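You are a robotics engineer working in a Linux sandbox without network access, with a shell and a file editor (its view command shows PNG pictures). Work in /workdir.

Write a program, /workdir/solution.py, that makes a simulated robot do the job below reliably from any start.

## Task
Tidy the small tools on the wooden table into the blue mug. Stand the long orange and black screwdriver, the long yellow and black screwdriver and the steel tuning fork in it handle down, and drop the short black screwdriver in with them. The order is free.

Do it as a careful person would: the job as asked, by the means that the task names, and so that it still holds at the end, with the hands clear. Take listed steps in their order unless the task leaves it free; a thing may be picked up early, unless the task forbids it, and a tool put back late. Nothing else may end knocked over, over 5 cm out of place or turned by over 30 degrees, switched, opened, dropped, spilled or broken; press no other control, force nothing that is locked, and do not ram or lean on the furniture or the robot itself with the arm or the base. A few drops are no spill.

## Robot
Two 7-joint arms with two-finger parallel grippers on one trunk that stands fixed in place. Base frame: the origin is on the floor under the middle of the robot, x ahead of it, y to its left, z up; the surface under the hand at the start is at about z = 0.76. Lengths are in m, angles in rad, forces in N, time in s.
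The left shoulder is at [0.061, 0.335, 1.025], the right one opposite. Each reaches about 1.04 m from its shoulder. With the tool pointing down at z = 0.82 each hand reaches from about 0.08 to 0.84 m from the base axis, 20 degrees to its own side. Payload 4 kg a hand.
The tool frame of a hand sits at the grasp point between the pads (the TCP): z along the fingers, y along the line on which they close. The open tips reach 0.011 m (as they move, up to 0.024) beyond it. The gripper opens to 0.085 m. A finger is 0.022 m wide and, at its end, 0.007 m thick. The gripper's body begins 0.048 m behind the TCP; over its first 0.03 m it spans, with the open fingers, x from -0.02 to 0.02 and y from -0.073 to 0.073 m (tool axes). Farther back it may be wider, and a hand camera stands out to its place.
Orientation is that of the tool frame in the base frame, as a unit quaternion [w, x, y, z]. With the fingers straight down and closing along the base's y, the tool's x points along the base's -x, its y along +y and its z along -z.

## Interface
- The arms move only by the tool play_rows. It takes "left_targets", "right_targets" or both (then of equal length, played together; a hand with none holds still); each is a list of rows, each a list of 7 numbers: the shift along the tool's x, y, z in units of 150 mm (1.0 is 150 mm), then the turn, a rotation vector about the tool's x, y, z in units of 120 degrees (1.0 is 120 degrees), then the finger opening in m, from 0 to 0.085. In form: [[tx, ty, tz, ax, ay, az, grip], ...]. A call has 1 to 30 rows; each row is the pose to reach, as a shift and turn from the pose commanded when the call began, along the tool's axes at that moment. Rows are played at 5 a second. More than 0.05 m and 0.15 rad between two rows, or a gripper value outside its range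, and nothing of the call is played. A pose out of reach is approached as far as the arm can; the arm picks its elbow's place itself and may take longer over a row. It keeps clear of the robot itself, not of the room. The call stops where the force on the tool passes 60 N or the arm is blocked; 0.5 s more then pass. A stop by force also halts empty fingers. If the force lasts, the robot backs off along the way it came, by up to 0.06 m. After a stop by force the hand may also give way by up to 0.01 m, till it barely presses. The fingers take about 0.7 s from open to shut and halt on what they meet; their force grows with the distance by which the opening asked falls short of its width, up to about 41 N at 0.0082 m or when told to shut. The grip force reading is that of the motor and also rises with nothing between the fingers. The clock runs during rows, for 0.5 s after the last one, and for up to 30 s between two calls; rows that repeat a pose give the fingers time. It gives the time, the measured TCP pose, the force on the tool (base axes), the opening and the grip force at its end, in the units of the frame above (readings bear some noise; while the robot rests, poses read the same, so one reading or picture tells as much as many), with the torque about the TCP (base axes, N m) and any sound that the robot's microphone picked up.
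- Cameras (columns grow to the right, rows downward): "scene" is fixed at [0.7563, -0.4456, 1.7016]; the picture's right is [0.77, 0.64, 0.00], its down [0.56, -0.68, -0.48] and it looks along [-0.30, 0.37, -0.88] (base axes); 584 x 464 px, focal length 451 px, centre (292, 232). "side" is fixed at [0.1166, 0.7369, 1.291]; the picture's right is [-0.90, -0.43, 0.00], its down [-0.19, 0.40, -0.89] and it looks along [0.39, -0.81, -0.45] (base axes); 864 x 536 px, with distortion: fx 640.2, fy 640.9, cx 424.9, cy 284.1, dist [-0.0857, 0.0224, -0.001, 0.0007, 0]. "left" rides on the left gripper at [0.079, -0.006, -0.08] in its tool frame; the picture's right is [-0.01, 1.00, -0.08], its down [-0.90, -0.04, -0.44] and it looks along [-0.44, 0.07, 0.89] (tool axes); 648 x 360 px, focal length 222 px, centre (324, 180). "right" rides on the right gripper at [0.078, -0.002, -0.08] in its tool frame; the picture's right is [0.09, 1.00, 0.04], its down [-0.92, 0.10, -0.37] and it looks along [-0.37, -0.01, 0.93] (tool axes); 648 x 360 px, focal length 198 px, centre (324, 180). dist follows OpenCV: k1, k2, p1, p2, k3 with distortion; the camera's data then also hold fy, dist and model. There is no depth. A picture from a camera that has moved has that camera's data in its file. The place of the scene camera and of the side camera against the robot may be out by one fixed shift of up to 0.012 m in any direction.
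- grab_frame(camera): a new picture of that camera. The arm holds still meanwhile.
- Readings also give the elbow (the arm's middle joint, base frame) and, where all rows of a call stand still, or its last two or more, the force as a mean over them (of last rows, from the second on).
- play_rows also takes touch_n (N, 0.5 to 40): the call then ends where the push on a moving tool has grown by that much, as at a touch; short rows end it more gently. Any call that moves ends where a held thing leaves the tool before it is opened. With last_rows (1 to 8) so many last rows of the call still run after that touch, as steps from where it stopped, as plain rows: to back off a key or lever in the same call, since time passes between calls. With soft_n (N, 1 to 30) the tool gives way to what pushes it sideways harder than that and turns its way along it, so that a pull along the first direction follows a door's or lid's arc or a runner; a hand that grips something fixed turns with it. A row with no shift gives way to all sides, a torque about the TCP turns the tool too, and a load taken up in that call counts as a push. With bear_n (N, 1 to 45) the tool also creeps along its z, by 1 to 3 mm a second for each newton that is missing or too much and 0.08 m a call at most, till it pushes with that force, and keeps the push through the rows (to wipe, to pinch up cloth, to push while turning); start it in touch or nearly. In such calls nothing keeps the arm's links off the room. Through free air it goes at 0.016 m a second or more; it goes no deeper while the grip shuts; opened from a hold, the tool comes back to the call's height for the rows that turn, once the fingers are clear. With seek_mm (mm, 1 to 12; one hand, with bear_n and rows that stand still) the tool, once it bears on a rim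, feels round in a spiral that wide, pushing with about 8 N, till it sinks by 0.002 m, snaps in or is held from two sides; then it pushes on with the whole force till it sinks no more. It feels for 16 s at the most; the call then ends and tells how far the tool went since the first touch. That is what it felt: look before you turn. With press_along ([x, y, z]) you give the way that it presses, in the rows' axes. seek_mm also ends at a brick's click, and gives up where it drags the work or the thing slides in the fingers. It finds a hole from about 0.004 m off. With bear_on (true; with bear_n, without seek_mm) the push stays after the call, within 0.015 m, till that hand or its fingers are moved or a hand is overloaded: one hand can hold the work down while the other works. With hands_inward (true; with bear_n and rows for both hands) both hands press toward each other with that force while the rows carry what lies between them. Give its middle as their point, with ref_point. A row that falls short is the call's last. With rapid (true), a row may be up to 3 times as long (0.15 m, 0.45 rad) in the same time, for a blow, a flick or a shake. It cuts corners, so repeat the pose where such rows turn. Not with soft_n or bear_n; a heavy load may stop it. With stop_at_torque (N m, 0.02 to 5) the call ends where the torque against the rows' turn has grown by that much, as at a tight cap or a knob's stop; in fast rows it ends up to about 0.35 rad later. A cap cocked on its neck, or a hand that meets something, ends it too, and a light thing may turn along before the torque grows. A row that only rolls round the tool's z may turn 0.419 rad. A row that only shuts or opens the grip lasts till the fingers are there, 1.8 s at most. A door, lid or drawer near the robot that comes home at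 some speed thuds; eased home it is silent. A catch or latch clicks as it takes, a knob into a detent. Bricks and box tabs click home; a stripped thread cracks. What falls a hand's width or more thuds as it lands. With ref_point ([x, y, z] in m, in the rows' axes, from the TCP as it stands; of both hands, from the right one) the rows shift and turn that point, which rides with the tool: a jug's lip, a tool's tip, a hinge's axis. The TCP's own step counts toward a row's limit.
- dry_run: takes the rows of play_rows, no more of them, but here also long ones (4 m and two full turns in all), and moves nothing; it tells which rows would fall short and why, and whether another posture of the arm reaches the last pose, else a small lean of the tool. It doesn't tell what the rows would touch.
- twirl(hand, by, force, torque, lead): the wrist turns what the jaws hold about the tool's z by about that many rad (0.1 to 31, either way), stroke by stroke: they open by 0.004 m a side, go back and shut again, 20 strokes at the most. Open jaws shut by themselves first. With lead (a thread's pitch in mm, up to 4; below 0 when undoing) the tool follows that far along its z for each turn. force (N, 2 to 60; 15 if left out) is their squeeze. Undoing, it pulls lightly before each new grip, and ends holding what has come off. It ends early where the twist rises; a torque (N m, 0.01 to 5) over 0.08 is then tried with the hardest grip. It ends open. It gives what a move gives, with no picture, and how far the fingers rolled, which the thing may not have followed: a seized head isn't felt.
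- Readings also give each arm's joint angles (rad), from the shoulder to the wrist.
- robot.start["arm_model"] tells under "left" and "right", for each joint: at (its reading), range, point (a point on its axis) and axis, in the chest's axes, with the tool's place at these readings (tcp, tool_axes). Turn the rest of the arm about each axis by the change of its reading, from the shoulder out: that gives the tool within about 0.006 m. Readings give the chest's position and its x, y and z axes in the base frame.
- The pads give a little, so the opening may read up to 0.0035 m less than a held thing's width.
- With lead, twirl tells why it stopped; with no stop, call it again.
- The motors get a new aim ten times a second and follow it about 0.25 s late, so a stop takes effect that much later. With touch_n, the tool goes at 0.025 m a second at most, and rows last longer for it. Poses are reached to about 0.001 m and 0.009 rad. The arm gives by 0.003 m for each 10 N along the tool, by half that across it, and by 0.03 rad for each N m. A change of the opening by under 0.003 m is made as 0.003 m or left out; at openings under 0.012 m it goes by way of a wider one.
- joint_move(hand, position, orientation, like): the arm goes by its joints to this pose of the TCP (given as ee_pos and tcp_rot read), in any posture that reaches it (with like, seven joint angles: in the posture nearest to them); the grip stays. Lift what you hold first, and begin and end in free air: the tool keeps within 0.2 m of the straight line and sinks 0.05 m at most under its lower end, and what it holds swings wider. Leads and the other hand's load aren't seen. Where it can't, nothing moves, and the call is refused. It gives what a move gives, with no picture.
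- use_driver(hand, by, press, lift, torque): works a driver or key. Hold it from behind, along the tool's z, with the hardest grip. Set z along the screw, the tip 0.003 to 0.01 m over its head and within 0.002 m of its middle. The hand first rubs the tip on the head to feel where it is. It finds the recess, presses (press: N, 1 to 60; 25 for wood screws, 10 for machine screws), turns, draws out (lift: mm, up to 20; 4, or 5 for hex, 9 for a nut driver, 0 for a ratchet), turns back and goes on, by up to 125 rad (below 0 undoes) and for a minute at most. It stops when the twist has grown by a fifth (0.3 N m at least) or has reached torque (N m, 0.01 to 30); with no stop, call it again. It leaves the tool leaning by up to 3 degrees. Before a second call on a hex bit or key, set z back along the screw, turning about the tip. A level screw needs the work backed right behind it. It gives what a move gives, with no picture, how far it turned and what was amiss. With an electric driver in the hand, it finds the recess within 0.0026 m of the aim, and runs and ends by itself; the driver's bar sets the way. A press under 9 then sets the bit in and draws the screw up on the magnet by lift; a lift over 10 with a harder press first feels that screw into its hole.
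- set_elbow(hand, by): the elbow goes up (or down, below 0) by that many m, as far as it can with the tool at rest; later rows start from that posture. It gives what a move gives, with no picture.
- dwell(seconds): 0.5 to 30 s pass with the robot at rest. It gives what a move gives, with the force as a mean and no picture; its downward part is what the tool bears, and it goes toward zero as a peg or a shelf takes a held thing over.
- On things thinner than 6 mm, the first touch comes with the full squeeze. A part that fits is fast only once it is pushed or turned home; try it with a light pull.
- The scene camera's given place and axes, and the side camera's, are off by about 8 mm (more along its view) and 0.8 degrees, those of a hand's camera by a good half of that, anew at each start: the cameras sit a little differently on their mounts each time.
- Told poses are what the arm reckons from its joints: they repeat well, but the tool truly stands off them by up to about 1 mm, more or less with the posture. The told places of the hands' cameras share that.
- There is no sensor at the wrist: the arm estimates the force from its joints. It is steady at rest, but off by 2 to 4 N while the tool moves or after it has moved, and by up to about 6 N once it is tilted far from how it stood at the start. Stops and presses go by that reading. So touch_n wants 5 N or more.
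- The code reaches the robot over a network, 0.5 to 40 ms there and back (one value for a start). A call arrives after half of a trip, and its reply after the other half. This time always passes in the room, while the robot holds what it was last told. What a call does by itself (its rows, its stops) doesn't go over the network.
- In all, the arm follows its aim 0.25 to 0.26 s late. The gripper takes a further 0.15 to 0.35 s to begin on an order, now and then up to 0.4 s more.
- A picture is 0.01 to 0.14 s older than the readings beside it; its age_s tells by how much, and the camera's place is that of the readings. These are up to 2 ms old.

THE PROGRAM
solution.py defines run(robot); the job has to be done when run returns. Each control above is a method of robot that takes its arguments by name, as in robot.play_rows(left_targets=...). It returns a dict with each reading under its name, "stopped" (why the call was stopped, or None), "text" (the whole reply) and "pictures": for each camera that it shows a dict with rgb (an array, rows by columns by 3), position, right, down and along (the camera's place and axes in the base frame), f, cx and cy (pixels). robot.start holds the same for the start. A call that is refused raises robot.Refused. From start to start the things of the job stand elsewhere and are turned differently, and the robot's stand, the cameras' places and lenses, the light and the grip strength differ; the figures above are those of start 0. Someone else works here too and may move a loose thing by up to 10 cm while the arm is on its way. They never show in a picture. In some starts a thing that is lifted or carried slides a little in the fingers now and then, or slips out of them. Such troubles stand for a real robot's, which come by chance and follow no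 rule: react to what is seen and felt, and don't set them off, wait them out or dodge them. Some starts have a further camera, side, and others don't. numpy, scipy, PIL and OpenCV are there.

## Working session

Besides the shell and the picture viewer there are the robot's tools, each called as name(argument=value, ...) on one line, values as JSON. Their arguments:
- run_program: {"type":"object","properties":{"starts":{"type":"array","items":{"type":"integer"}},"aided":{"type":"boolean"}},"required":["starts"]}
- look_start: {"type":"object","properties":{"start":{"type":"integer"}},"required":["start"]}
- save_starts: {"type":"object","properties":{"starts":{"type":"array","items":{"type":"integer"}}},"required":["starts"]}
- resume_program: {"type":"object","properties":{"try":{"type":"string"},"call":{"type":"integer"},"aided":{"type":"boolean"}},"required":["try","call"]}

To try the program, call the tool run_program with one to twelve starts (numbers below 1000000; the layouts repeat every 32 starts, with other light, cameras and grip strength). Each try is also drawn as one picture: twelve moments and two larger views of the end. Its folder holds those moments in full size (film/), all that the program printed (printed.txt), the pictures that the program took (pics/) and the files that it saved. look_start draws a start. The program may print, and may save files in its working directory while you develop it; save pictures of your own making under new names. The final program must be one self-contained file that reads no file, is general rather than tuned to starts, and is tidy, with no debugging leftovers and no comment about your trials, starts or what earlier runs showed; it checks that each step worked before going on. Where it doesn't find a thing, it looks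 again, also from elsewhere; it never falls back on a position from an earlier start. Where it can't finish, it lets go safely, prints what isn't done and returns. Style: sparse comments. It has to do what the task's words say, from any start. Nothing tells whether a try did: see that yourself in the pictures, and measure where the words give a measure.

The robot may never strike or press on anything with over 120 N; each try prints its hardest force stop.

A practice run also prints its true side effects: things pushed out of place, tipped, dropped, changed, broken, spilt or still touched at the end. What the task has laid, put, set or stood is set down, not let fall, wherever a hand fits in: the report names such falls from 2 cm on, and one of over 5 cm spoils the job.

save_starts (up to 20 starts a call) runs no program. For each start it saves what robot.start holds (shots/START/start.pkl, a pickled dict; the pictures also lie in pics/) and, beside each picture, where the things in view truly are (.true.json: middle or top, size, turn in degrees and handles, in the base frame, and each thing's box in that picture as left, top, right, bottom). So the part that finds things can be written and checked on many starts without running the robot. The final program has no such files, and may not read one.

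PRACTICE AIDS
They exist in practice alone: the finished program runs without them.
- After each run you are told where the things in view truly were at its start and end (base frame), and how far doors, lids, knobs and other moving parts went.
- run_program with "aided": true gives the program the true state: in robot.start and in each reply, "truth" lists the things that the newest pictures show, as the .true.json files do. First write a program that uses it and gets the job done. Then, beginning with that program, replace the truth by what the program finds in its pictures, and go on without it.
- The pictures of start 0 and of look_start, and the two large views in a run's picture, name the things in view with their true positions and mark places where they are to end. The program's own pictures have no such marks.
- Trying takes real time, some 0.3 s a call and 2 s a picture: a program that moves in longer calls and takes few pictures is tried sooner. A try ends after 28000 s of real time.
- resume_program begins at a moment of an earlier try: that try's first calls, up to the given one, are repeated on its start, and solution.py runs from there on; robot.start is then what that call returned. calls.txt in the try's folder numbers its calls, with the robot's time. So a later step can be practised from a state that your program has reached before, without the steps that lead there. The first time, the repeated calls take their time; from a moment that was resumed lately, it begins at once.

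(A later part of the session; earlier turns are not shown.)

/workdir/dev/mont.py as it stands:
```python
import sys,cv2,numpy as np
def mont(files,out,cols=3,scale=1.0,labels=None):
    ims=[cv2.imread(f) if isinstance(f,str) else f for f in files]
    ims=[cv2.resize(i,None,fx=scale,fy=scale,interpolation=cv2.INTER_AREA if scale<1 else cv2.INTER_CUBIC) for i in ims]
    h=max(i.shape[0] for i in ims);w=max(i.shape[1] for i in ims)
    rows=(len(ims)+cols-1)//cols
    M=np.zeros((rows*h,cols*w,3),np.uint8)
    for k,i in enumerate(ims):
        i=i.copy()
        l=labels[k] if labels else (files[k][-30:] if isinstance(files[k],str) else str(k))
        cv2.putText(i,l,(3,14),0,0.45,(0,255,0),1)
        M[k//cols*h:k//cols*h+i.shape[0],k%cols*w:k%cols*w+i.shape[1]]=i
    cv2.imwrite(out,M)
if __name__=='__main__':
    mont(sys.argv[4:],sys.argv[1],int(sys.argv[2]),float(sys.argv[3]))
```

```bash
cd /workdir && cat src/50_body.py && cat dev/x_slump.py && cat dev/build.py && ls dev
```

```text
# ---------------------------------------------------------------- moving


class Body:
    """The robot's readings and plain moves."""

    def __init__(self, robot):
        self.robot, self.state = robot, robot.start
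        chest = Pose(np.array(self.state["chest position"]), rot(rotvec(np.array(self.state["chest axes"]).T)))
        self.arms = {hand: Arm(self.state["arm_model"][hand], chest) for hand in HANDS}
        self.gap = dict.fromkeys(HANDS, OPEN)
        self.offsets, self.woods = {}, {}

    def pose(self, hand):
        axes = Rotation.from_quat(np.roll(self.state[hand + "_tcp_rot"], -1)).as_matrix()
        return Pose(np.array(self.state[hand + "_ee_pos"], float), axes)

    def joints(self, hand):
        return np.array(self.state[hand + "_joint angles"], float)

    def width(self, hand):
        return float(np.clip(self.state[hand + "_width"], 0, OPEN))

    def balls(self, hand):
        shape = hand_balls(self.width(hand))
        centres, radii = self.arms[hand].balls(self.joints(hand)[None], shape)
        return np.c_[np.vstack([self.pose(hand)(shape[:, :3]), centres[0, -ARM_BALLS:]]), radii]

    def view(self, camera, picture=None):
        picture = picture or self.robot.grab_frame(camera=camera)["pictures"][camera]
        view = View(camera, picture, np.vstack([self.balls(hand) for hand in HANDS]), self.offsets.get(camera, STILL))
        if self.woods:
            view.sort_colours(self.woods[camera])
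        return view

    def tune_cameras(self, views):
        """Learns from the pictures how each camera sits and how it shows the wood."""
        self.offsets = calibrate(views)
        for camera in self.offsets:
            self.woods[camera] = np.median(np.vstack([v.wood_samples() for v in views if v.camera == camera]), 0)
        for view in views:
            view.correct(self.offsets[view.camera])
            view.sort_colours(self.woods[view.camera])

    def play(self, paths, **options):
        """Takes each hand through its poses; gives the reason if the robot stopped short."""
        for first in range(0, min(map(len, paths.values())), 30):
            rows = {}
            for hand, path in paths.items():
                steps = (self.pose(hand).inverse() @ pose for pose in path[first:first + 30])
                rows[hand + "_targets"] = [np.r_[p / 0.15, rotvec(R) / rad(120), self.gap[hand]].tolist()
                                           for p, R in steps]
            self.state = self.robot.play_rows(**rows, **options)
            if self.state["stopped"]:
                return self.state["stopped"]
        return None

    def move(self, hand, *poses, step=0.02):
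        legs = zip((self.pose(hand), *poses), poses)
        stopped = self.play({hand: [pose for a, b in legs for pose in a.steps_to(b, step, min(0.1, 5 * step))]})
        if stopped or norm(self.pose(hand).p - poses[-1].p) > 0.008:
            raise Setback(stopped or "the arm fell short")

    def feel(self, hand, pose, force=5, step=0.004):
        """Moves gently toward the pose; tells whether something was met on the way."""
        return bool(self.play({hand: self.pose(hand).steps_to(pose, step, 0.03)}, touch_n=force))

    def grip(self, hand, gap):
        self.gap[hand] = float(np.clip(gap, 0, OPEN))
        self.play({hand: [self.pose(hand)] * 2})

    def joint_move(self, hand, q):
        p, R = self.arms[hand].pose(q)
        try:
            self.state = self.robot.joint_move(hand=hand, position=p.tolist(), like=q.tolist(),
                                               orientation=np.roll(Rotation.from_matrix(R).as_quat(), 1).tolist())
        except self.robot.Refused:
            start = self.joints(hand)
            way = np.linspace(start, q, 2 + int(abs(q - start).sum() / 0.1))[1:]
            self.move(hand, *map(self.arms[hand].pose, way), step=0.04)
        if self.state["stopped"]:
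            raise Setback(self.state["stopped"])


LEVERS = np.array([0.8, 0.8, 0.55, 0.55, 0.3, 0.35, 0.15])
BRUSH = np.array([0, 0, 0, 0.003])
SLUMP = np.cos(rad(24))
PACE = np.array([1, 1, 1, 1, 0.6, 0.6, 0.35])


def effort(a, b):
    return norm((a - b) * PACE, axis=-1)


class Space:
    """Where everything is, and which ways the arms can take among it."""

    def __init__(self, body, table, mug, handle):
        self.body, self.table, self.mug, self.handle = body, table, mug, handle
        self.lying, self.standing, self.held, self.clutter = {}, {}, {}, None
        self.trunk = np.array([(-0.05, 0, z, 0.04) for z in np.arange(0.75, 1.8, 0.05)]
                              + [(*arm.shoulder[:2], z, 0.06) for arm in body.arms.values() for z in (0.8, 0.87, 0.94)])

    def things(self, skip=None):
        tools = [shape.placed(pose) for shape, pose in {**self.lying, **self.standing}.items() if shape is not skip]
        return np.vstack([handle_balls(self.mug, self.handle), *tools])

    def slumped(self):
        """Whether the fork, alone in the mug, has slid down to lie across it."""
        return list(self.standing) == [FORK] and self.standing[FORK].z[2] < SLUMP

    def screen(self, shape):
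        """What may hide the shape from a camera."""
        held = [tool.placed(self.body.pose(hand) @ hold)
                for hand, (tool, hold) in self.held.items() if tool is not shape]
        return screen(None if shape is MUG else self.mug, np.vstack([self.things(shape), *held]))

    def gaps(self, points, skip=None):
        """The distance from each point to the nearest thing other than the table top and the robot."""
        flat, off = points @ self.table.axes, points - self.mug
        out, over = norm(off[..., :2], axis=-1) - MUG_RADIUS, off[..., 2] - MUG_HEIGHT
        if self.slumped():
            out = np.maximum(out, MUG_BORE - MUG_RADIUS - out)
        return np.min([self.table.high[0] - flat[..., 0], flat[..., 1] - self.table.low[1] + 0.35,
                       np.where((out > 0) & (over > 0), np.hypot(out, over), np.maximum(out, over)),
                       ball_gaps(points, self.things(skip)), self.clutter.gaps(points)], 0)

    def hand_room(self, poses, shape, skip=None):
        """The least room round the hand alone at these poses; its pads may touch the table."""
        centres = np.array([pose(shape[:, :3]) for pose in poses])
        above = centres[:, PAD_BALLS:, 2] - self.table.z - shape[PAD_BALLS:, 3]
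        return min(above.min(), (self.gaps(centres, skip) - shape[:, 3]).min())

    def room(self, hand, q, shape, others, skip=None):
        """The least room round the whole arm in each posture; others: the balls of the other arm."""
        centres, radii = self.body.arms[hand].balls(q, shape)
        gaps = np.minimum(self.gaps(centres, skip), centres[..., 2] - self.table.z + 0.03 * (radii < 0.009))
        gaps = np.minimum(gaps, ball_gaps(centres, others) - 0.02) - radii
        gaps[:, -ARM_BALLS:] -= 0.02
        trunk = ball_gaps(centres[:, :-4], self.trunk) - radii[:-4] - 0.02
        own = norm(centres[:, :-ARM_BALLS, None] - centres[:, None, -6:], axis=3) - radii[:-ARM_BALLS, None] - 0.08
        return np.min([gaps.min(1), trunk.min(1), own.min((1, 2)), 0.3 + centres[..., 0].min(1)], 0)

    def chains(self, hand, poses, shape, others, skip=None):
        """Postures from which the hand can go straight through the poses: first and last postures, and a cost."""
        arm, nothing = self.body.arms[hand], (np.empty((0, 7)), np.empty((0, 7)), np.empty(0))
        path = [poses[0]] + [pose for a, b in zip(poses, poses[1:]) for pose in a.steps_to(b, 0.02, 0.1)]
        if not all(map(arm.within_reach, poses)) or self.hand_room(path, shape, skip) < 0:
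            return nothing
        first = q = arm.postures(path[0])
        cost = np.zeros(len(q))
        for pose in path[:-1:2] + path[-1:]:
            if not len(q):
                return nothing
            q, fine = arm.follow(q, pose)
            room = self.room(hand, q, shape, others, skip)
            cost = np.maximum(cost, arm.strain(q) + 2 * ramp(room, 0.015, 0) ** 2)
            first, q, cost = (a[fine & (room >= 0)] for a in (first, q, cost))
        return first, q, cost

    def load(self, hand):
        return [shape.placed(hold) for shape, hold in [self.held[hand]]] if hand in self.held else []

    def can_slide(self, hand, pose, gap=None, skip=None):
        """Whether the hand and its load can go straight to a pose nearby."""
        body, q = self.body, self.body.joints(hand)[None]
        shape = np.vstack([hand_balls(body.width(hand) if gap is None else gap), *self.load(hand)]) - BRUSH
        for step in body.pose(hand).steps_to(pose, 0.01, 0.05):
            q = body.arms[hand].follow(q, step)[0]
            if min(body.arms[hand].slack(q).min(), self.hand_room([step], shape, skip)) < 0:
                return False
        return body.arms[hand].within_reach(pose)

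    def low_routes(self, hand, goal):
        """Routes that keep the load low, first those from which it would fall most harmlessly."""
        arm, start, (shape, hold) = self.body.arms[hand], self.body.joints(hand), self.held[hand]
        ends = [arm.pose(q)(shape.middle(hold)) for q in (start, goal)]

        def arc(bulge, count):
            return np.linspace(*ends, count) + np.outer(np.sin(np.linspace(0, np.pi, count)), bulge)

        def risk(bulge):
            places = arc(bulge, 12)
            below = level(places) + Z * (self.table.z + 0.01)
            hazard = (ramp(self.gaps(below), 0.1, 0) + ramp(norm(below - self.mug, axis=1), 0.15, 0.05)
                      + (norm(self.table.inward(below, 0.25), axis=1) / 0.15) ** 2)
            return ((0.5 + hazard) * (places[:, 2] - self.table.z)).mean() + 0.15 * norm(bulge)

        count = 3 + int(abs((goal - start) * PACE).max() / 0.45)
        sideways = np.linspace(-0.14, 0.14, 5)
        for bulge in sorted(itertools.product(sideways, sideways, (0.01, 0.06, 0.12)), key=risk):
            q = arm.steer(np.linspace(start, goal, count), shape.middle(hold), arc(bulge, count))
            if arm.slack(q[1:]).min() > 0.1:
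                yield list(q)

    def route(self, hand, goal, detours):
        """Postures that lead to the goal clear of everything; a load stays low and over the table."""
        arm, start, others = self.body.arms[hand], self.body.joints(hand), self.body.balls(OTHER[hand])
        shape = np.vstack([hand_balls(self.body.width(hand)), *self.load(hand)])

        def room(q):
            p, R = arm.forward(q)[:2]
            spots = p[:, None] + shape[:, :3] @ R.transpose(0, 2, 1)
            least = np.minimum(self.room(hand, q, shape, others), (spots[..., 2] - shape[:, 3]).min(1) - self.table.z)
            if hand in self.held:
                load = p + R @ self.held[hand][0].middle(self.held[hand][1])
                least = np.min([least, 0.4 * self.table.inside(load), self.table.z + 0.36 - load[:, 2]], 0)
            return least, spots[:, ::6]

        at_ends, end_spots = room(np.array([start, goal]))

        def free(q):
            least, spots = room(q)
            away = norm(spots[:, None] - end_spots, axis=3).max(2)
            return least > np.minimum(0.025, (at_ends - 0.002 + 0.12 * away).min(1))

        def joined(a, b):
            q = np.linspace(a, b, 3 + int(norm((b - a) * LEVERS) / 0.012))
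            return free(q[2::5]).all() and free(q).all()

        def shortened(path):
            if len(path) < 3:
                return path
            last = next((k for k in range(len(path) - 1, 1, -1) if joined(path[0], path[k])), 1)
            return path[:1] + shortened(path[last:])

        for path in itertools.chain(self.low_routes(hand, goal) if hand in self.held else [], [[start, goal]]):
            if free(np.array(path)).all() and all(map(joined, path, path[1:])):
                if hand in self.held: note('  route', len(path), [((arm.pose(q)(self.held[hand][0].middle(self.held[hand][1])) - Z * self.table.z) * 100).round().astype(int).tolist() for q in path])  #D
                return path[1:]
        if not detours:
            return None
        note('  DETOUR', hand, hand in self.held)  #D
        trees = [[start]], [[goal]]
        for width in np.repeat([0.15, 0.3, 0.5, 0.8], 2):
            vias = start + (goal - start) * RNG.uniform(size=(60, 1)) + width * RNG.normal(size=(60, 7)) / PACE
            vias = np.clip(vias, arm.low + 0.12, arm.high - 0.12)
            vias = vias[free(vias)]
            for via in vias[np.argsort(effort(start, vias) + effort(vias, goal))][:30]:
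                nearest = [min(tree, key=lambda path: effort(path[-1], via)) for tree in trees]
                links = [joined(path[-1], via) for path in nearest]
                if all(links):
                    return shortened(nearest[0] + [via] + nearest[1][::-1])[1:]
                if any(links):
                    trees[links.index(True)].append(nearest[links.index(True)] + [via])
        return None

    def travel(self, hand, goals, costs):
        """Takes the arm to the handiest of the goal postures."""
        body = self.body
        for _ in range(3):
            order = np.argsort(costs + 0.5 * effort(body.joints(hand), goals))[:7:3]
            routes = (self.route(hand, goal, detours) for detours in (False, True) for goal in goals[order])
            path = next(filter(None, routes), None)
            if path is None:
                break
            steps = [q for a, b in zip([body.joints(hand), *path], path)
                     for q in np.linspace(a, b, 2 + int(abs((b - a) * PACE).max() / 0.55))[1:]]
            for q in steps:
                body.joint_move(hand, q)
                if effort(body.joints(hand), q) > 0.15:
                    break
            if q is steps[-1]:
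                return
        raise Setback("no clear way for the arm")

_let_go = Job.let_go
def let_go(self, hand):
    shape, hold = self.space.held[hand]
    if shape is FORK and not self.straightened[shape]:
        k = int(self.space.mug[0] * 1e5) % 3; out = turns(Z, rad((0, 25, -25)[k])) @ self.way
        self.ease(hand, Pose(self.space.mug + Z * 0.009 - 0.008 * out, frame(Z + 0.2 * out, -self.way)))
    _let_go(self, hand)
Job.let_go = let_go
import glob,sys
src='\n\n'.join(open(f).read() for f in sorted(glob.glob('/workdir/src/*.py')))
if sys.argv[1:]==['final']: src=''.join(l for l in src.splitlines(True) if not l.rstrip().endswith('#D'))
else: src+=open('/workdir/dev/hooks.py').read()+''.join(open(f).read() for f in sys.argv[1:])
compile(src,'solution.py','exec'); open('/workdir/solution.py','w').write(src); print(len(src.splitlines()),'lines')
am.py
ba_test.py
base.py
base2.py
base3.py
build.py
hooks.py
kin.py
lg.sh
lib.py
lint.py
load.py
mont.py
mugfilm.py
ortho.py
show.py
solution_026.py
solution_033.py
solution_039.py
solution_045.py
sub.py
sum.py
survey.py
t_407.py
t_454.py
t_cal.py
t_cover.py
t_find.py
t_mem.py
t_plan.py
t_propped.py
t_push.py
t_reach.py
t_slab.py
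t_slump.py
t_slump2.py
t_stub.py
t_survey.py
x_bad.py
x_far.py
x_late.py
x_peek.py
x_prop.py
x_resume.py
x_slab.py
x_slump.py
```

```bash
cd /workdir && ls -d */ | head; ls tries 2>/dev/null | tail -20; cat dev/hooks.py; cat dev/mugfilm.py; cat dev/sum.py; cat dev/sub.py; cat dev/t_454.py
```

```text
dev/
pics/
runs/
shots/
src/
start0/

import pickle, time, io, traceback
np.set_printoptions(precision=4, suppress=True, linewidth=250, legacy='1.25')
TN = {'orange screwdriver': 'cross screwdriver', 'yellow screwdriver': 'flat screwdriver', 'short screwdriver': 'stubby screwdriver', 'tuning fork': 'tuning fork', 'mug': 'mug'}
DEV = dict(truth={}, t=0, calls=0, n=0, log=None)
class Spy:
    def __init__(s, r):
        s.r, s.start, s.Refused = r, r.start, r.Refused; s.see(r.start)
    def see(s, o):
        t = o.get('truth') or []
        for x in (t['things'] if isinstance(t, dict) else t): DEV['truth'][x['name']] = x
        DEV['t'] = o.get('t', DEV['t'])
        for c, p in (o.get('pictures') or {}).items(): DEV.setdefault('ids', {})[id(p['rgb'])] = f"{DEV['calls']:03d}_{c}"
    def __getattr__(s, name):
        def call(**kw):
            DEV['calls'] += 1
            try: o = getattr(s.r, name)(**kw)
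            except s.Refused as e:
                note('REFUSED', name, str(e)[:150]); raise
            s.see(o)
            if o.get('stopped') and 'as much as was asked' not in o['stopped']: note('STOPPED', name, o['stopped'][:70], [(o[h + '_width'], o[h + '_finger_force'], o[h + '_ee_pos']) for h in HANDS])
            for l in o.get('text', '').split('\n'):
                if 'sound' in l.lower() or 'heard' in l.lower(): note('SOUND', l[:150])
            return o
        return call
def note(*a):
    if DEV['log'] is None: print(*a)
    else: print(f"[{DEV['calls']} {DEV['t']:.0f}s]", *a, file=DEV['log'], flush=True)
def true_mug():
    t = DEV['truth']['mug']; c = np.array(t['centre']) - 0.0178 * heading(rad(t['yaw'])); c[2] = t['foot_top_z'][0]; return c
def check(tag, job, shape, found, views, guess):
    out = [tag, shape.name[:6], 'q %.2f seen %.2f' % (found.quality, found.seen), 'd', (guess.inverse()(found.pose.p) * 1000).round().astype(int), np.degrees(rotvec(guess.R.T @ found.pose.R)).round().astype(int)]
    t = DEV['truth'].get(TN[shape.name])
    if t:
        if shape is MUG: out += ['ERR', ((found.pose.p - true_mug()) * 1000).round(1)]
        elif shape is FORK: out += ['ERR', ((shape.middle(found.pose) - t['centre']) * 1000).round(1)]
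        elif 'handles' in t: out += ['H', (found.pose.inverse()(np.array(t['handles'][0])) * 1000).round().astype(int)]
    if tag == 'standing': out += ['AT', ((found.pose(np.outer([.016, .09], Z)) - job.space.mug) @ frame(Z, DEV['job'].way) * 1000).round().astype(int).tolist()]
    DEV['n'] += 1; note(f"#{DEV['n']}", *out)
    if DEV['log']:
        with open('checks.pkl', 'ab') as f:
            pickle.dump(dict(n=DEV['n'], tag=tag, shape=shape.name, guess=tuple(guess), found=(tuple(found.pose), found.quality, found.seen), mug=job.space.mug, truth=dict(DEV['truth']),
                views=[v.ident for v in views], standing={s.name: tuple(p) for s, p in job.space.standing.items()}, hands={h: tuple(job.body.pose(h)) for h in HANDS}), f)
def report(job):
    T = DEV['truth']
    if 'mug' not in T: return
    m, R = true_mug(), frame(Z, job.way); out = ['  TRUE mug', ((m - DEV.setdefault('m0', m)) * 1000).round(), T['mug']['tilt']]
    f = lambda p: ((np.array(p) - m) @ R * 1000).round().astype(int)
    for k, t in T.items():
        if k in TN.values() and k != 'mug' and norm(level(t['centre'] - m)) < 0.07:
            out += ['|', k[:4], *([f(t['handles'][0])] if 'handles' in t else []), f(t['centre']), t['tilt']]
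    note(*out)
def dump(tag, job):
    job = DEV['job'] = job if hasattr(job, 'way') else DEV['job']
    s = job.space
    d = dict(tag=tag, state={k: v for k, v in job.body.state.items() if k != 'pictures'}, start={k: v for k, v in job.body.robot.start.items() if k != 'pictures'}, offsets={k: tuple(v) for k, v in job.body.offsets.items()}, woods=job.body.woods,
             mounts={k: tuple(v) for k, v in job.scout.mounts.items()}, table=s.table.__dict__, mug=s.mug, handle=s.handle, way=job.way, gap=dict(job.body.gap), calls=DEV['calls'],
             lying={k.name: tuple(v) for k, v in s.lying.items()}, standing={k.name: tuple(v) for k, v in s.standing.items()}, held={h: (k.name, tuple(v)) for h, (k, v) in s.held.items()},
             solid=np.packbits(s.clutter.room == 0, axis=2), corner=s.clutter.cells[0, 0, 0], truth=dict(DEV['truth']))
    if DEV['log']:
        with open('states.pkl', 'ab') as f: pickle.dump(d, f)
    if tag == 'survey': note('survey: table', round(s.table.z, 4), 'way', np.degrees(bearing(job.way)).round(), 'mug', s.mug)
_init = View.__init__
def _spy_init(self, camera, picture, balls, offset):
    _init(self, camera, picture, balls, offset); self.ident = DEV.get('ids', {}).get(id(picture['rgb']))
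    if DEV['log']:
        with open('views.pkl', 'ab') as f: pickle.dump((self.ident, camera, {k: v for k, v in picture.items() if k != 'rgb'}, cv2.imencode('.png', picture['rgb'])[1], balls), f)
View.__init__ = _spy_init
_run = run
def run(robot):
    DEV['log'] = open('log.txt', 'w')
    try: _run(Spy(robot))
    except Exception: note(traceback.format_exc()); print(traceback.format_exc()[-100:])
    if 'job' in DEV: dump('end', DEV['job'])
    import resource; note('end', resource.getrusage(0).ru_maxrss >> 10, 'MB', round(time.process_time()), 'cpu')
import cv2,sys,json,glob,numpy as np
d=sys.argv[1]; c=np.array(eval(sys.argv[2]),float); lo,hi=map(int,sys.argv[3:5]); ims=[]; S=int(sys.argv[5]) if sys.argv[5:] else 170
F=sorted(glob.glob(f'/workdir/runs/{d}/pics/*.json')); N=[f.split('/')[-1][:-5] for f in F]
for k,(f,n) in enumerate(zip(F,N)):
    i=int(n[:3]); cam=n[4:]
    trio=(cam=='left' and f'{i+1:03d}_right' in N and f'{i+2:03d}_scene' in N) or (cam=='right' and f'{i-1:03d}_left' in N and f'{i+1:03d}_scene' in N)
    if not trio or not lo<=i<=hi: continue
    m=json.load(open(f)); m=m.get('camera',m) if isinstance(m.get('camera'),dict) else m
    q=np.array([m['right'],m['down'],m['along']])@(c-m['position'])
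    if q[2]<.03 or np.linalg.norm(q)>.45: continue
    u=q[:2]/q[2]*m['f']+[m['cx'],m['cy']]; h=.085*m['f']/q[2]; z=S/2/h
    im=cv2.imread(f[:-4]+'png'); im=(255*(im/255.)**.65).astype(np.uint8)
    im=cv2.warpAffine(im,np.array([[z,0,-(u[0]-h)*z],[0,z,-(u[1]-h)*z]]),(S,S),flags=cv2.INTER_CUBIC)
    cv2.putText(im,n[:5],(2,12),0,.45,(0,255,255)); ims.append(im)
C=1400//S//2*2
while len(ims)%C: ims.append(ims[0]*0)
cv2.imwrite('/tmp/m.png',np.vstack([np.hstack(ims[i:i+C]) for i in range(0,len(ims),C)])); print(len(ims))
import sys,glob,re
for d in sorted(glob.glob(f'/workdir/runs/{sys.argv[1]}_start*'),key=lambda d:int(d.split('start')[1])):
    L=open(d+'/log.txt').read().splitlines(); ev=[]; n=0
    for l in L:
        m=re.match(r'\[(\d+) \S+ +(.*)',l)
        if not m: continue
        c,t=m.groups()
        if t.startswith('down'): n+=1; last=t; continue
        if n: 
            z=float(re.findall(r'[-\d.]+',last)[2])
            if n>1 or z>.005: ev.append(f'down x{n} {z*1000:.0f}')
            n=0
        t=t.replace(' screwdriver','').replace('tuning ','').replace('the ','')
        if t.startswith('SETBACK') and 'left tool' not in t: ev.append(f'!{c} '+t[8:48])
        elif re.match('LAY|MISPL|x |STRAI|NO LOOK|REFUSED|Traceback|DETOUR \\w+ True|DRAG|NUDGE',t): ev.append(f'{c} '+' '.join(t.split()[:2]))
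    tr=[l for l in L if 'TRUE' in l]
    print(d.split('/')[-1],L[-1].split(']')[0]+']','; '.join(ev),open(d+'/printed.txt').read()[-200:].strip())
    if tr: print('     ',re.sub(r' +',' ',re.sub(r'(cros|flat|stub) \[.*?\]',r'\1',tr[-1].split('TRUE')[1])))
def sub(p,*pairs):
    p='/workdir/'+p; s=open(p).read()
    for a,b in pairs:
        if isinstance(a,tuple): a=s[s.index(a[0]):s.index(a[1],s.index(a[0]))] if a[1] else s[s.index(a[0]):]
        assert s.count(a)>=1,(p,a); s=s.replace(a,b)
    open(p,'w').write(s)
exec(open('/workdir/dev/load.py').read())
r=Run('046_start454'); j=r.job(0); sp=j.space; st=r.states[0]; sp.lying={}
def pv(name,run='045_start454'):
    d=f'/workdir/runs/{run}/pics/'+name; cam=name.split('_')[1]; m=json.load(open(d+'.json')); m['rgb']=cv2.imread(d+'.png')[...,::-1]
    b=np.array([[0,0,3.,.01]])
    if cam in HANDS:
        H=Pose(np.array(m['position']),rot(rotvec(np.column_stack([m[k] for k in ('right','down','along')]))))@j.scout.mounts[cam].inverse(); hb=hand_balls(OPEN); b=np.c_[H(hb[:,:3]),hb[:,3]]
    v=View(cam,m,b,Pose(*st['offsets'][cam])); v.sort_colours(st['woods'][cam]); v.ident=name; return v
R=frame(Z,j.way); ims=[]
def check(tag,job,shape,found,views,guess):
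    if tag=='standing': print('   ',shape.name[:6],'q %.2f seen %.2f'%found[1:],((found.pose(np.outer([0,.04,.09],Z))-sp.mug)@R*1000).round().astype(int).tolist(),'tilt',round(np.degrees(np.arccos(abs(found.pose.z[2])))),'y',(found.pose.R[:,1]@R).round(2))
    else: print('    mug',sp.mug,round(found.quality,2))
for n,add in ((89,FORK),(117,None),(132,ORANGE_DRIVER),(141,None),(153,None),(209,None),(290,YELLOW_DRIVER),(318,None),(341,None),(363,None)):
    if add: sp.standing[add]=j.planner.seat(add,j.way)
    V=[pv(f'{n:03d}_left'),pv(f'{n+1:03d}_right')][:1 if n==117 else 2]; print(n)
    j.scout.read_mug(V); j.scout.read_contents(V); j.scout.read_contents(V)
    if n<160:
      for v in V:
        c=sp.mug+.08*Z; h=.075*v.f[0]/norm(v.pose.p-c); ims.append(cv2.resize(draw(v,[(FORK,sp.standing[FORK],(0,255,0))],c,h,140/h),(280,280)))
grid(ims,5)
```

```bash
cd /workdir && python3 dev/t_454.py 2>&1 | tail -60; cat dev/load.py
```

```text
117
    mug [0.572 0.17  0.765] 0.97
    tuning q 0.66 seen 0.23 [[17, 0, 6], [24, 1, 45], [32, 2, 94]] tilt 10 y [ 0.15 -0.99 -0.01]
    tuning q 0.68 seen 0.23 [[17, -5, 6], [24, -2, 45], [32, 1, 94]] tilt 10 y [ 0.08 -1.    0.05]
132
    mug [0.572 0.171 0.765] 0.87
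    orange q 0.67 seen 0.95 [[6, 12, 5], [6, 15, 45], [6, 19, 95]] tilt 5 y [ 0.   -1.    0.08]
    tuning q 0.71 seen 0.70 [[11, -4, 5], [0, -14, 42], [-13, -27, 89]] tilt 21 y [ 0.86 -0.5   0.11]
    orange q 0.67 seen 0.95 [[6, 11, 5], [6, 15, 45], [6, 19, 95]] tilt 5 y [ 0.   -1.    0.08]
    tuning q 0.72 seen 0.69 [[11, -5, 5], [0, -15, 42], [-13, -27, 89]] tilt 22 y [ 0.85 -0.51  0.12]
141
    mug [0.568 0.172 0.765] 0.92
    orange q 0.61 seen 1.20 [[6, 13, 5], [6, 16, 45], [6, 20, 95]] tilt 4 y [ 0.   -1.    0.07]
    tuning q 0.64 seen 0.89 [[10, -7, 6], [-1, -16, 43], [-14, -27, 90]] tilt 21 y [ 0.9  -0.42  0.16]
    orange q 0.62 seen 1.20 [[4, 13, 5], [5, 16, 45], [5, 20, 95]] tilt 4 y [ 0.   -1.    0.07]
    tuning q 0.64 seen 0.94 [[13, -12, 5], [1, -19, 43], [-13, -28, 90]] tilt 20 y [ 0.89 -0.41  0.2 ]
153
    mug [0.568 0.172 0.765] 0.92
    orange q 0.58 seen 1.08 [[5, 14, 5], [5, 16, 45], [5, 18, 95]] tilt 2 y [ 0.   -1.    0.04]
    tuning q 0.64 seen 0.75 [[8, -10, 5], [-2, -18, 43], [-15, -27, 90]] tilt 19 y [ 0.86 -0.48  0.14]
    orange q 0.59 seen 1.08 [[5, 14, 5], [5, 16, 45], [5, 18, 95]] tilt 3 y [ 0.   -1.    0.05]
    tuning q 0.63 seen 0.76 [[8, -8, 5], [-3, -16, 43], [-15, -27, 90]] tilt 19 y [ 0.86 -0.5   0.12]
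209
    mug [0.567 0.173 0.765] 0.88
    orange q 0.64 seen 1.20 [[5, 16, 5], [6, 15, 45], [6, 13, 95]] tilt 2 y [-0.   -1.   -0.03]
    tuning q 0.61 seen 0.94 [[13, -11, 5], [0, -17, 43], [-17, -25, 89]] tilt 22 y [ 0.77 -0.62  0.17]
    orange q 0.64 seen 1.21 [[5, 17, 5], [6, 15, 45], [6, 13, 95]] tilt 3 y [-0.   -1.   -0.05]
    tuning q 0.63 seen 0.95 [[14, -15, 5], [0, -20, 42], [-17, -26, 89]] tilt 21 y [ 0.76 -0.62  0.2 ]
290
    mug [0.569 0.17  0.765] 0.75
    yellow q 0.68 seen 1.07 [[-21, -1, 8], [-14, -7, 47], [-5, -15, 96]] tilt 13 y [-0.01 -0.99 -0.15]
    orange q 0.68 seen 1.08 [[7, 17, 6], [7, 16, 46], [6, 16, 96]] tilt 0 y [-0. -1. -0.]
    tuning q 0.46 seen 0.51 [[10, -21, 6], [-1, -24, 44], [-15, -27, 92]] tilt 17 y [ 0.83 -0.52  0.21]
    yellow q 0.68 seen 1.11 [[-21, -2, 8], [-14, -8, 47], [-5, -15, 96]] tilt 13 y [-0.01 -0.99 -0.15]
    orange q 0.66 seen 1.08 [[6, 16, 6], [6, 16, 46], [6, 16, 96]] tilt 0 y [-0. -1.  0.]
    tuning q 0.43 seen 0.47 [[14, -21, 5], [2, -24, 43], [-14, -27, 90]] tilt 19 y [ 0.81 -0.53  0.23]
318
    mug [0.569 0.171 0.765] 0.74
    yellow q 0.66 seen 0.95 [[-20, 0, 7], [-16, -8, 46], [-10, -19, 95]] tilt 13 y [-0.02 -0.98 -0.2 ]
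    orange q 0.71 seen 0.92 [[10, 15, 6], [4, 18, 46], [-4, 23, 95]] tilt 10 y [-0.01 -1.    0.09]
    tuning q 0.73 seen 0.66 [[15, -26, 11], [11, -31, 50], [7, -36, 100]] tilt 8 y [0.93 0.36 0.13]
    yellow q 0.65 seen 1.08 [[-20, -1, 7], [-16, -9, 46], [-10, -19, 94]] tilt 13 y [-0.02 -0.98 -0.2 ]
    orange q 0.71 seen 0.92 [[9, 15, 6], [3, 18, 46], [-4, 22, 95]] tilt 10 y [-0.01 -1.    0.09]
    tuning q 0.74 seen 0.61 [[18, -22, 8], [13, -28, 47], [7, -34, 97]] tilt 10 y [0.91 0.37 0.16]
341
    mug [0.57  0.171 0.765] 0.83
    yellow q 0.70 seen 0.91 [[-21, 2, 9], [-12, -6, 47], [-2, -16, 95]] tilt 17 y [-0.02 -0.98 -0.21]
    orange q 0.75 seen 0.89 [[8, 15, 6], [6, 18, 46], [3, 21, 96]] tilt 5 y [-0.01 -1.    0.07]
    tuning q 0.62 seen 0.81 [[29, -13, 9], [25, -17, 48], [20, -24, 98]] tilt 9 y [0.55 0.82 0.16]
    yellow q 0.74 seen 0.92 [[-20, 3, 8], [-12, -6, 47], [-2, -16, 94]] tilt 17 y [-0.02 -0.98 -0.21]
    orange q 0.72 seen 0.88 [[7, 14, 6], [5, 17, 46], [3, 21, 96]] tilt 5 y [-0.01 -1.    0.08]
    tuning q 0.64 seen 0.78 [[29, -12, 7], [25, -17, 46], [20, -23, 96]] tilt 9 y [0.54 0.82 0.15]
363
    mug [0.571 0.169 0.765] 0.86
    yellow q 0.72 seen 0.95 [[-20, 0, 9], [-12, -8, 47], [-1, -18, 95]] tilt 17 y [-0.02 -0.98 -0.2 ]
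    orange q 0.59 seen 1.07 [[7, 12, 6], [8, 14, 46], [10, 16, 96]] tilt 3 y [-0.01 -1.    0.04]
    tuning q 0.65 seen 0.65 [[29, -14, 9], [23, -19, 49], [17, -24, 98]] tilt 10 y [0.36 0.92 0.14]
    yellow q 0.75 seen 0.95 [[-20, -1, 9], [-12, -8, 47], [-1, -18, 95]] tilt 17 y [-0.02 -0.98 -0.2 ]
    orange q 0.59 seen 1.08 [[8, 13, 6], [9, 14, 46], [10, 15, 96]] tilt 2 y [-0.01 -1.    0.02]
    tuning q 0.66 seen 0.64 [[29, -15, 9], [24, -19, 49], [17, -24, 98]] tilt 10 y [0.37 0.92 0.14]
import glob,pickle,sys,time
def source(upto='99'):
    return '\n\n'.join(open(f).read() for f in sorted(glob.glob('/workdir/src/*.py')) if f.split('/')[-1][:2]<=upto)
for _f in sorted(glob.glob('/workdir/src/*.py')): exec(compile(open(_f).read(),_f,'exec'),globals())
np.set_printoptions(precision=3,suppress=True,linewidth=200)
sys.path.insert(0,'/workdir/dev')
from mont import mont
def chest_of(st): return Pose(np.array(st['chest position']),rot(rotvec(np.array(st['chest axes']).T)))
RUNS=(1,2,3,5,6,7,9,12,13,14,16,19)
def qmat(q): return Rotation.from_quat(np.roll(q,-1)).as_matrix()
def survey_views(n):
    import os
    d=f'/workdir/runs/016_start{n}'
    st=pickle.load(open(d+'/start.pkl','rb')); S=pickle.load(open(d+'/shots.pkl','rb'))
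    arms={h:Arm(st['arm_model'][h],chest_of(st)) for h in HANDS}; q={h:np.array([st[h+'_joint angles']]) for h in HANDS}
    s=None
    def balls():
        b=[arms[h].balls(q[h],hand_balls(.085)) for h in HANDS]
        if s:
            for x,h in zip(b,HANDS): x[0][0][:-ARM_BALLS]=Pose(*s['pose'][h])(hand_balls(.085)[:,:3])
        return np.vstack([np.c_[x[0][0],x[1]] for x in b]),STILL
    V=[View(c,p,*balls()) for c,p in st['pictures'].items() if c!='side']
    for s in S:
        for h in HANDS:
            for P in arms[h].pose(q[h][0]).steps_to(Pose(*s['pose'][h]),.03,.1): q[h]=arms[h].follow(q[h],P)[0]
        if s['cam']!='side': V.append(View(s['cam'],s['pic'],*balls()))
    f=f'/tmp/cal{n}.pkl'
    if not os.path.exists(f): pickle.dump({k:tuple(v) for k,v in calibrate(V).items()},open(f,'wb'))
    cal=pickle.load(open(f,'rb'))
    for v in V: v.correct(Pose(*cal[v.camera]))
    wood={c:np.median(np.vstack([v.wood_samples() for v in V if v.camera==c]),0) for c in cal}
    for v in V: v.sort_colours(wood[v.camera])
    return V,S[-1]['truth'],st
TN=dict(orange='cross screwdriver',yellow='flat screwdriver',short='stubby screwdriver',fork='tuning fork')
def true_line(T,k):
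    t=T[TN[k]]; a=heading(rad(t['yaw'])); return np.array(t['centre'])-a*t['size'][0]/2,a
def true_mug(T):
    t=T['mug']; c=np.array(t['centre'])-0.019*heading(rad(t['yaw'])); c[2]=t['foot_top_z'][0]; return c

PAL=np.array([[60,90,60],[255,0,255],[110,110,110],[0,100,255],[0,255,255],[255,60,0]],np.float32)
def showk(k): return np.clip(k@PAL,0,255).astype(np.uint8)

def draw(v,items,centre,half=60,zoom=3):
    c=v.project(centre[None])[0]; o=c-half
    im=cv2.warpAffine((255*(v.rgb[...,::-1]/255.)**.65).astype(np.uint8),np.array([[zoom,0,-o[0]*zoom],[0,zoom,-o[1]*zoom]],float),(int(2*half*zoom),)*2,flags=cv2.INTER_CUBIC)
    for sh,P,col in items:
        pts=P(sh.outline(P.inverse()(v.pose.p))[0])
        for u in (v.project(pts)-o)*zoom:
            if abs(u).max()<5000: cv2.circle(im,(int(round(u[0])),int(round(u[1]))),1,col,-1)
    return im
np.set_printoptions(legacy='1.25')

def note(*a): print(*a)
def check(*a): pass
def report(*a): pass
def dump(*a): pass
def unpickle_all(p):
    out=[]
    try:
        with open(p,'rb') as f:
            while True: out.append(pickle.load(f))
    except (EOFError,FileNotFoundError): return out
SH={s.name:s for s in (*TOOLS,MUG)}
TRUE={'orange screwdriver': 'cross screwdriver', 'yellow screwdriver': 'flat screwdriver', 'short screwdriver': 'stubby screwdriver', 'tuning fork': 'tuning fork', 'mug': 'mug'}
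class Run:
    def __init__(s,name):
        s.d='/workdir/runs/'+name
        s.raw={v[0]:v for v in unpickle_all(s.d+'/views.pkl')}; s.states=unpickle_all(s.d+'/states.pkl'); s.checks={c['n']:c for c in unpickle_all(s.d+'/checks.pkl')}
    def view(s,ident):
        _,cam,meta,png,balls=s.raw[ident]; st=s.states[0]
        v=View(cam,dict(meta,rgb=cv2.imdecode(png,1)),balls,Pose(*st['offsets'][cam])); v.sort_colours(st['woods'][cam]); v.ident=ident; return v
    def survey(s): return [s.view(i) for i in s.raw if int(i.split('_')[0])<=s.states[0]['calls']]
    def views(s,n): return [s.view(i) for i in s.checks[n]['views']]
    def job(s,k=0):
        st=s.states[k]
        class R: start=st['start']
        j=Job.__new__(Job); b=j.body=Body(R); sc=j.scout=Scout.__new__(Scout); sc.body=b; sc.last_seen={}; sc.confirmed=set(TOOLS); j.steps,j.setbacks,j.straightened,j.jams,j.impasses=(Counter() for _ in range(5)); b.state=st['state']; b.offsets={k:Pose(*v) for k,v in st['offsets'].items()}; b.woods=st['woods']; b.gap=st['gap']
        sc.mounts={k:Pose(*v) for k,v in st['mounts'].items()}
        t=Table.__new__(Table); t.__dict__.update(st['table']); sp=j.space=Space(b,t,st['mug'],st['handle'])
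        sp.lying={SH[k]:Pose(*v) for k,v in st['lying'].items()}; sp.standing={SH[k]:Pose(*v) for k,v in st['standing'].items()}; sp.held={h:(SH[k],Pose(*v)) for h,(k,v) in st['held'].items()}
        c=sp.clutter=Clutter.__new__(Clutter); c.room=ndimage.distance_transform_edt(~np.unpackbits(st['solid'],axis=2)[...,:45].astype(bool),.01); c.cells=st['corner'][None,None,None]
        sc.space=sp; sc.planner=j.planner=Planner(sp); j.way=st['way']; j.stuck=None; return j
    def show(s,ns,half=None,zoom=None,cols=6,out='/tmp/m.png'):
        ims=[]
        for n in ns:
            c=s.checks[n]; sh=SH[c['shape']]; P=Pose(*c['found'][0])
            for v in s.views(n):
                h=half or max(20,.62*max(sh.length,.13)*v.f[0]/norm(v.pose.p-sh.middle(P)))
                im=cv2.resize(draw(v,[(sh,P,(0,255,0))],sh.middle(P),h,130/h),(260,260))
                cv2.putText(im,f"#{n} {v.ident} {c['found'][1]:.2f}",(2,12),0,.45,(0,255,255)); ims.append(im)
        grid(ims,cols,out)
def grid(ims,cols,out='/tmp/m.png'):
    cols=min(cols,len(ims)); H=max(i.shape[0] for i in ims); W=max(i.shape[1] for i in ims); o=np.zeros((H*-(-len(ims)//cols),W*cols,3),np.uint8)
    for k,i in enumerate(ims): o[k//cols*H:,k%cols*W:][:i.shape[0],:i.shape[1]]=i
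    cv2.imwrite(out,o)
def swapped_survey(devrun,name):
    r=Run(devrun); V=[]
    for i,(_,cam,meta,png,balls) in r.raw.items():
        if int(i.split('_')[0])<=r.states[0]['calls']:
            d=f'/workdir/runs/{name}/pics/{i}'; m=dict(meta); m.update({k:v for k,v in json.load(open(d+'.json')).items() if k in meta}); m['rgb']=cv2.imread(d+'.png')[...,::-1]
            V.append(View(cam,m,balls,STILL))
    return r,V
import json
```

```bash
cd /workdir && cat src/30_shapes.py
```

```text
# ---------------------------------------------------------------- the things


class Shape:
    """A thing in its own frame: the origin at its butt, z along it; lying on the table, x is up.

    rods: (from, to, y, radius from, radius to, kind); ends: (middle, y, radius, signed depth);
    rings: (place, radius, half the visible arc in degrees); rest, droop: how its axis lies on a table.
    """

    def __init__(self, name, rods, ends, rings, rest=0.0, droop=0.0):
        self.name, self.ends, self.rings, self.rest, self.droop = name, ends, rings, rest, droop
        self.length = max(rod[1] for rod in rods)
        stations = []
        for part, (start, stop, y, first, last, kind) in enumerate(rods):
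            count = int(np.ceil((stop - start) / 0.007))
            stations += [(0, y, start + (stop - start) * t, first + (last - first) * t, kind, part)
                         for t in (np.arange(count) + 0.5) / count]
        stations = np.array(stations)
        self.balls, (self.kinds, self.parts) = stations[:, :4], stations[:, 4:].T.astype(int)

    def outline(self, eye):
        """Points and normals of the edges seen from the eye, and the spots of the surface that face it."""
        facing = unit(level(eye))
        across = np.cross(Z, facing)
        middles, radii = self.balls[:, :3], self.balls[:, 3:]
        points = [middles + radii * across, middles - radii * across]
        normals = [np.tile(across, (2 * len(radii), 1))]
        for place, y, radius, depth in self.ends:
            onward = np.sign(depth) * unit(np.cross(eye - place * Z, across))
            ways = heading(rad(np.linspace(-55, 55, 8 if radius > 0.005 else 3)))[:, :2] @ [onward, across]
            points.append([0, y, place] + ways * [radius, radius, abs(depth)])
            normals.append(unit(ways / [radius, radius, abs(depth)]))
        for place, radius, arc in self.rings:
            ways = heading(rad(np.linspace(-arc, arc, 2 + int(radius * arc * 7))))[:, :2] @ [facing, across]
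            points.append(place * Z + radius * ways)
            normals.append(unit(np.cross(np.cross(Z, ways), eye - points[-1])))
        return np.vstack(points), np.vstack(normals), middles + radii * facing

    def placed(self, pose):
        return np.c_[pose(self.balls[:, :3]), self.balls[:, 3]]

    def middle(self, pose):
        return pose(Z * self.length / 2)

    def lying(self, middle, way, table):
        way = unit(level(way))
        butt = level(middle - way * self.length / 2) + Z * (table + self.rest)
        return Pose(butt, frame(way - Z * self.droop, Z))


def long_driver(name, colour, length):
    rods = [(0.008, 0.017, 0, 0.0158, 0.0168, colour), (0.017, 0.055, 0, 0.0167, 0.0162, BLACK),
            (0.055, 0.08, 0, 0.0162, 0.013, BLACK), (0.08, 0.1, 0, 0.0133, 0.014, colour),
            (0.106, length, 0, 0.0028, 0.0028, STEEL)]
    ends = [(0.012, 0, 0.0165, -0.012), (0.097, 0, 0.014, 0.008), (length - 0.004, 0, 0.003, 0.004)]
    return Shape(name, rods, ends, [(0.017, 0.0165, 55), (0.08, 0.013, 55)], 0.0172, 0.054)


MUG_RADIUS, MUG_BORE, MUG_HEIGHT, MUG_FLOOR = 0.039, 0.0345, 0.095, 0.006
MUG = Shape("mug", [(0.006, 0.091, 0, MUG_RADIUS - 0.0025, MUG_RADIUS - 0.0005, BLUE)], [],
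            [(0.002, MUG_RADIUS - 0.003, 70), (MUG_HEIGHT - 0.0005, MUG_RADIUS - 0.0005, 176)])
ORANGE_DRIVER = long_driver("orange screwdriver", ORANGE, 0.205)
YELLOW_DRIVER = long_driver("yellow screwdriver", YELLOW, 0.215)
STUBBY = Shape("short screwdriver",
               [(0.007, 0.028, 0, 0.0175, 0.017, BLACK), (0.028, 0.049, 0, 0.0163, 0.0122, BLACK),
                (0.053, 0.094, 0, 0.0028, 0.0028, STEEL)],
               [(0.009, 0, 0.018, -0.009), (0.048, 0, 0.0135, 0.004), (0.09, 0, 0.003, 0.004)], [], 0.0183, 0.105)
FORK = Shape("tuning fork",
             [(0, 0.04, 0, 0.003, 0.003, STEEL)] + [(0.04, 0.122, y, 0.0032, 0.0032, STEEL) for y in (-0.007, 0.007)],
             [(0.001, 0, 0.003, -0.001)] + [(s, y, 0.003, depth) for y in (-0.007, 0.007)
                                            for s, depth in ((0.041, -0.001), (0.121, 0.001))], [], 0.003)
LONG = (ORANGE_DRIVER, YELLOW_DRIVER)
TOOLS = (*LONG, STUBBY, FORK)

Fit = namedtuple("Fit", "pose quality seen")


def behind_mug(eye, points, mug):
    """Whether the mug's wall stands between the eye and each point."""
    start, way = points - mug, eye - points
    a, b = dot(level(way), way), dot(level(start), way)
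    room = b * b - a * (dot(level(start), start) - MUG_RADIUS ** 2)
    t = (-b + np.sqrt(np.maximum(room, 0)) * np.array([[-1], [1]])) / a
    return (room > 0) & ((t > 0) & (t < 1) & (start[:, 2] + t * way[:, 2] < MUG_HEIGHT + 0.003)).any(0)


def screen(mug, balls):
    """A test of which points the mug or the balls hide from an eye."""
    def hidden(eye, points):
        rays, centres = unit(points - eye), balls[:, :3] - eye
        along = rays @ centres.T
        hit = (dot(centres, centres) - along ** 2 < balls[:, 3] ** 2) & (along < norm(points - eye, axis=1)[:, None])
        return hit.any(1) | (mug is not None and behind_mug(eye, points, mug))
    return hidden


def likeness(shape, views, pose, shifts, spins, fine, hidden):
    """How well the pictures show the shape at each small move from the pose, and how much of it they see."""
    total, seen = np.zeros(len(shifts)), 0.0
    for view in views:
        points, normals, spots = shape.outline(pose.inverse()(view.pose.p))
        local, n = np.vstack([points, spots]), len(points)
        weight = view.at(view.clear, pose(local)) / len(local)
        weight *= min(1.0, view.f[0] / norm(view.pose.p - shape.middle(pose)) / 1000) ** 2
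        if hidden:
            weight *= ~hidden(view.pose.p, pose(local))
        if not weight.any():
            continue
        angle = 2 * bearing(view.project(pose(points + 1e-3 * normals)) - view.project(pose(points)))
        uv = view.project(pose(local @ spins.transpose(0, 2, 1) + shifts[:, None]))
        total += 2 * dot(sample(view.edges[fine], uv[:, :n]), heading(angle)[:, :2]) @ weight[:n]
        total += sample(view.kinds, uv[:, n:])[:, np.arange(len(spots)), shape.kinds] @ weight[n:]
        seen += weight.sum()
    return total / (seen + 1e-6), seen


def fit(shape, views, guess, spread, pivot=None, hidden=None, penalty=None, crowd=150):
    """The pose near the guess that the pictures show; spread: three shifts and three turns in its own axes."""
    pivot = Z * (shape.length / 2 if pivot is None else pivot)

    def moves(x):
        spins = rot(x[:, 3:] * spread[3:])
        return x[:, :3] * spread[:3] + pivot - spins @ pivot, spins

    best, root = np.zeros((1, 6)), np.eye(6)
    for turn in range(13):
        x = np.vstack([best, best.mean(0) + RNG.normal(size=(crowd * (3 if turn < 2 else 1), 6)) @ root.T])
        shifts, spins = moves(x)
        pose = guess @ Pose(shifts[0], spins[0])
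        quality, seen = likeness(shape, views, pose, (shifts - shifts[0]) @ spins[0], spins[0].T @ spins,
                                 turn > 3, hidden)
        if penalty:
            quality -= penalty(guess(shifts), guess.R @ spins)
        order = np.argsort(0.003 * dot(x, x) - quality)[:crowd // 7]
        best = x[order]
        root = np.linalg.cholesky(0.25 * root @ root.T + 0.9 * np.cov(best.T))
    return Fit(guess @ Pose(shifts[order[0]], spins[order[0]]), quality[order[0]], seen)


def evidence(found):
    return (found.quality - 0.35) * np.sqrt(found.seen)


def best_of(fits):
    return max(filter(None, fits), key=evidence, default=None)


def fit_lying(shape, views, guess, hidden):
    spread = [0.0004, 0.005, 0.005, 0.012 / shape.length, 0.003, 0]
    first = fit(shape, views, guess, spread, None, hidden)
    # A tool's shadow looks much like the tool, so try to both sides as well.
    tip = first.pose(Z * shape.length)
    sides = [first.pose.turned(Z * sign * 0.02 / shape.length, tip) for sign in (1, -1)]
    return best_of([first] + [fit(shape, views, side, spread, None, hidden) for side in sides if first.quality < 0.7])


def fit_propped(shape, views, flat, hidden):
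    """The better of a flat fit and those in which one end of the tool rests on something."""
    def sunk(p, R):
        heights = p[:, 2:] + R[:, 2] @ shape.balls[:, :3].T
        return 20 * np.maximum(0, shape.placed(flat.pose)[:, 2] - heights).max(1)

    spread = [0.003, 0.006, 0.005, 0.015 / shape.length, 0.012 / shape.length, 0]
    guesses = (flat.pose.turned(sign * 0.02 / shape.length * flat.pose.R[:, 1], flat.pose(Z * end))
               for sign, end in ((1, 0), (-1, shape.length)))
    propped = best_of(fit(shape, views, guess, spread, None, hidden, sunk, 300) for guess in guesses)
    return propped if propped.quality > flat.quality + 0.12 else flat


def fit_mug(views, place, hidden=None):
    return fit(MUG, views, STILL.shifted(place), [0.004, 0.004, 0.0004, 0, 0, 0], None, hidden)


def consensus(views, points, mug=None):
    """The mean rating of the points over the pictures that see them, and the weight of those."""
    ratings, seen = [], []
    for part in batches(points):
        total, weights = 0, 1e-3
        for view in views:
            offset, uv = view.pose.p - part, view.project(part)
            weight = np.minimum(1, (view.f[0] / 1000) ** 2 * abs(offset[:, 2]) / norm(offset, axis=1) ** 3)
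            if mug is not None:
                weight *= ~behind_mug(view.pose.p, part, mug)
            total += weight[:, None] * sample(view.kinds, uv)
            weights += weight * sample(view.clear, uv)
        ratings.append(np.float32(total / weights[:, None]))
        seen.append(weights)
    return np.vstack(ratings).reshape(*points.shape[:-1], -1), np.hstack(seen).reshape(points.shape[:-1])


def peaks(scores, places, count, apart):
    """The indices of the best few scores at distinct places."""
    scores = scores.copy()
    while count and scores.size and scores.max() > 0:
        best, count = scores.argmax(), count - 1
        yield best
        scores[(norm(places - places[best], axis=1) < apart) | (scores < 0.35 * scores[best])] = 0
```

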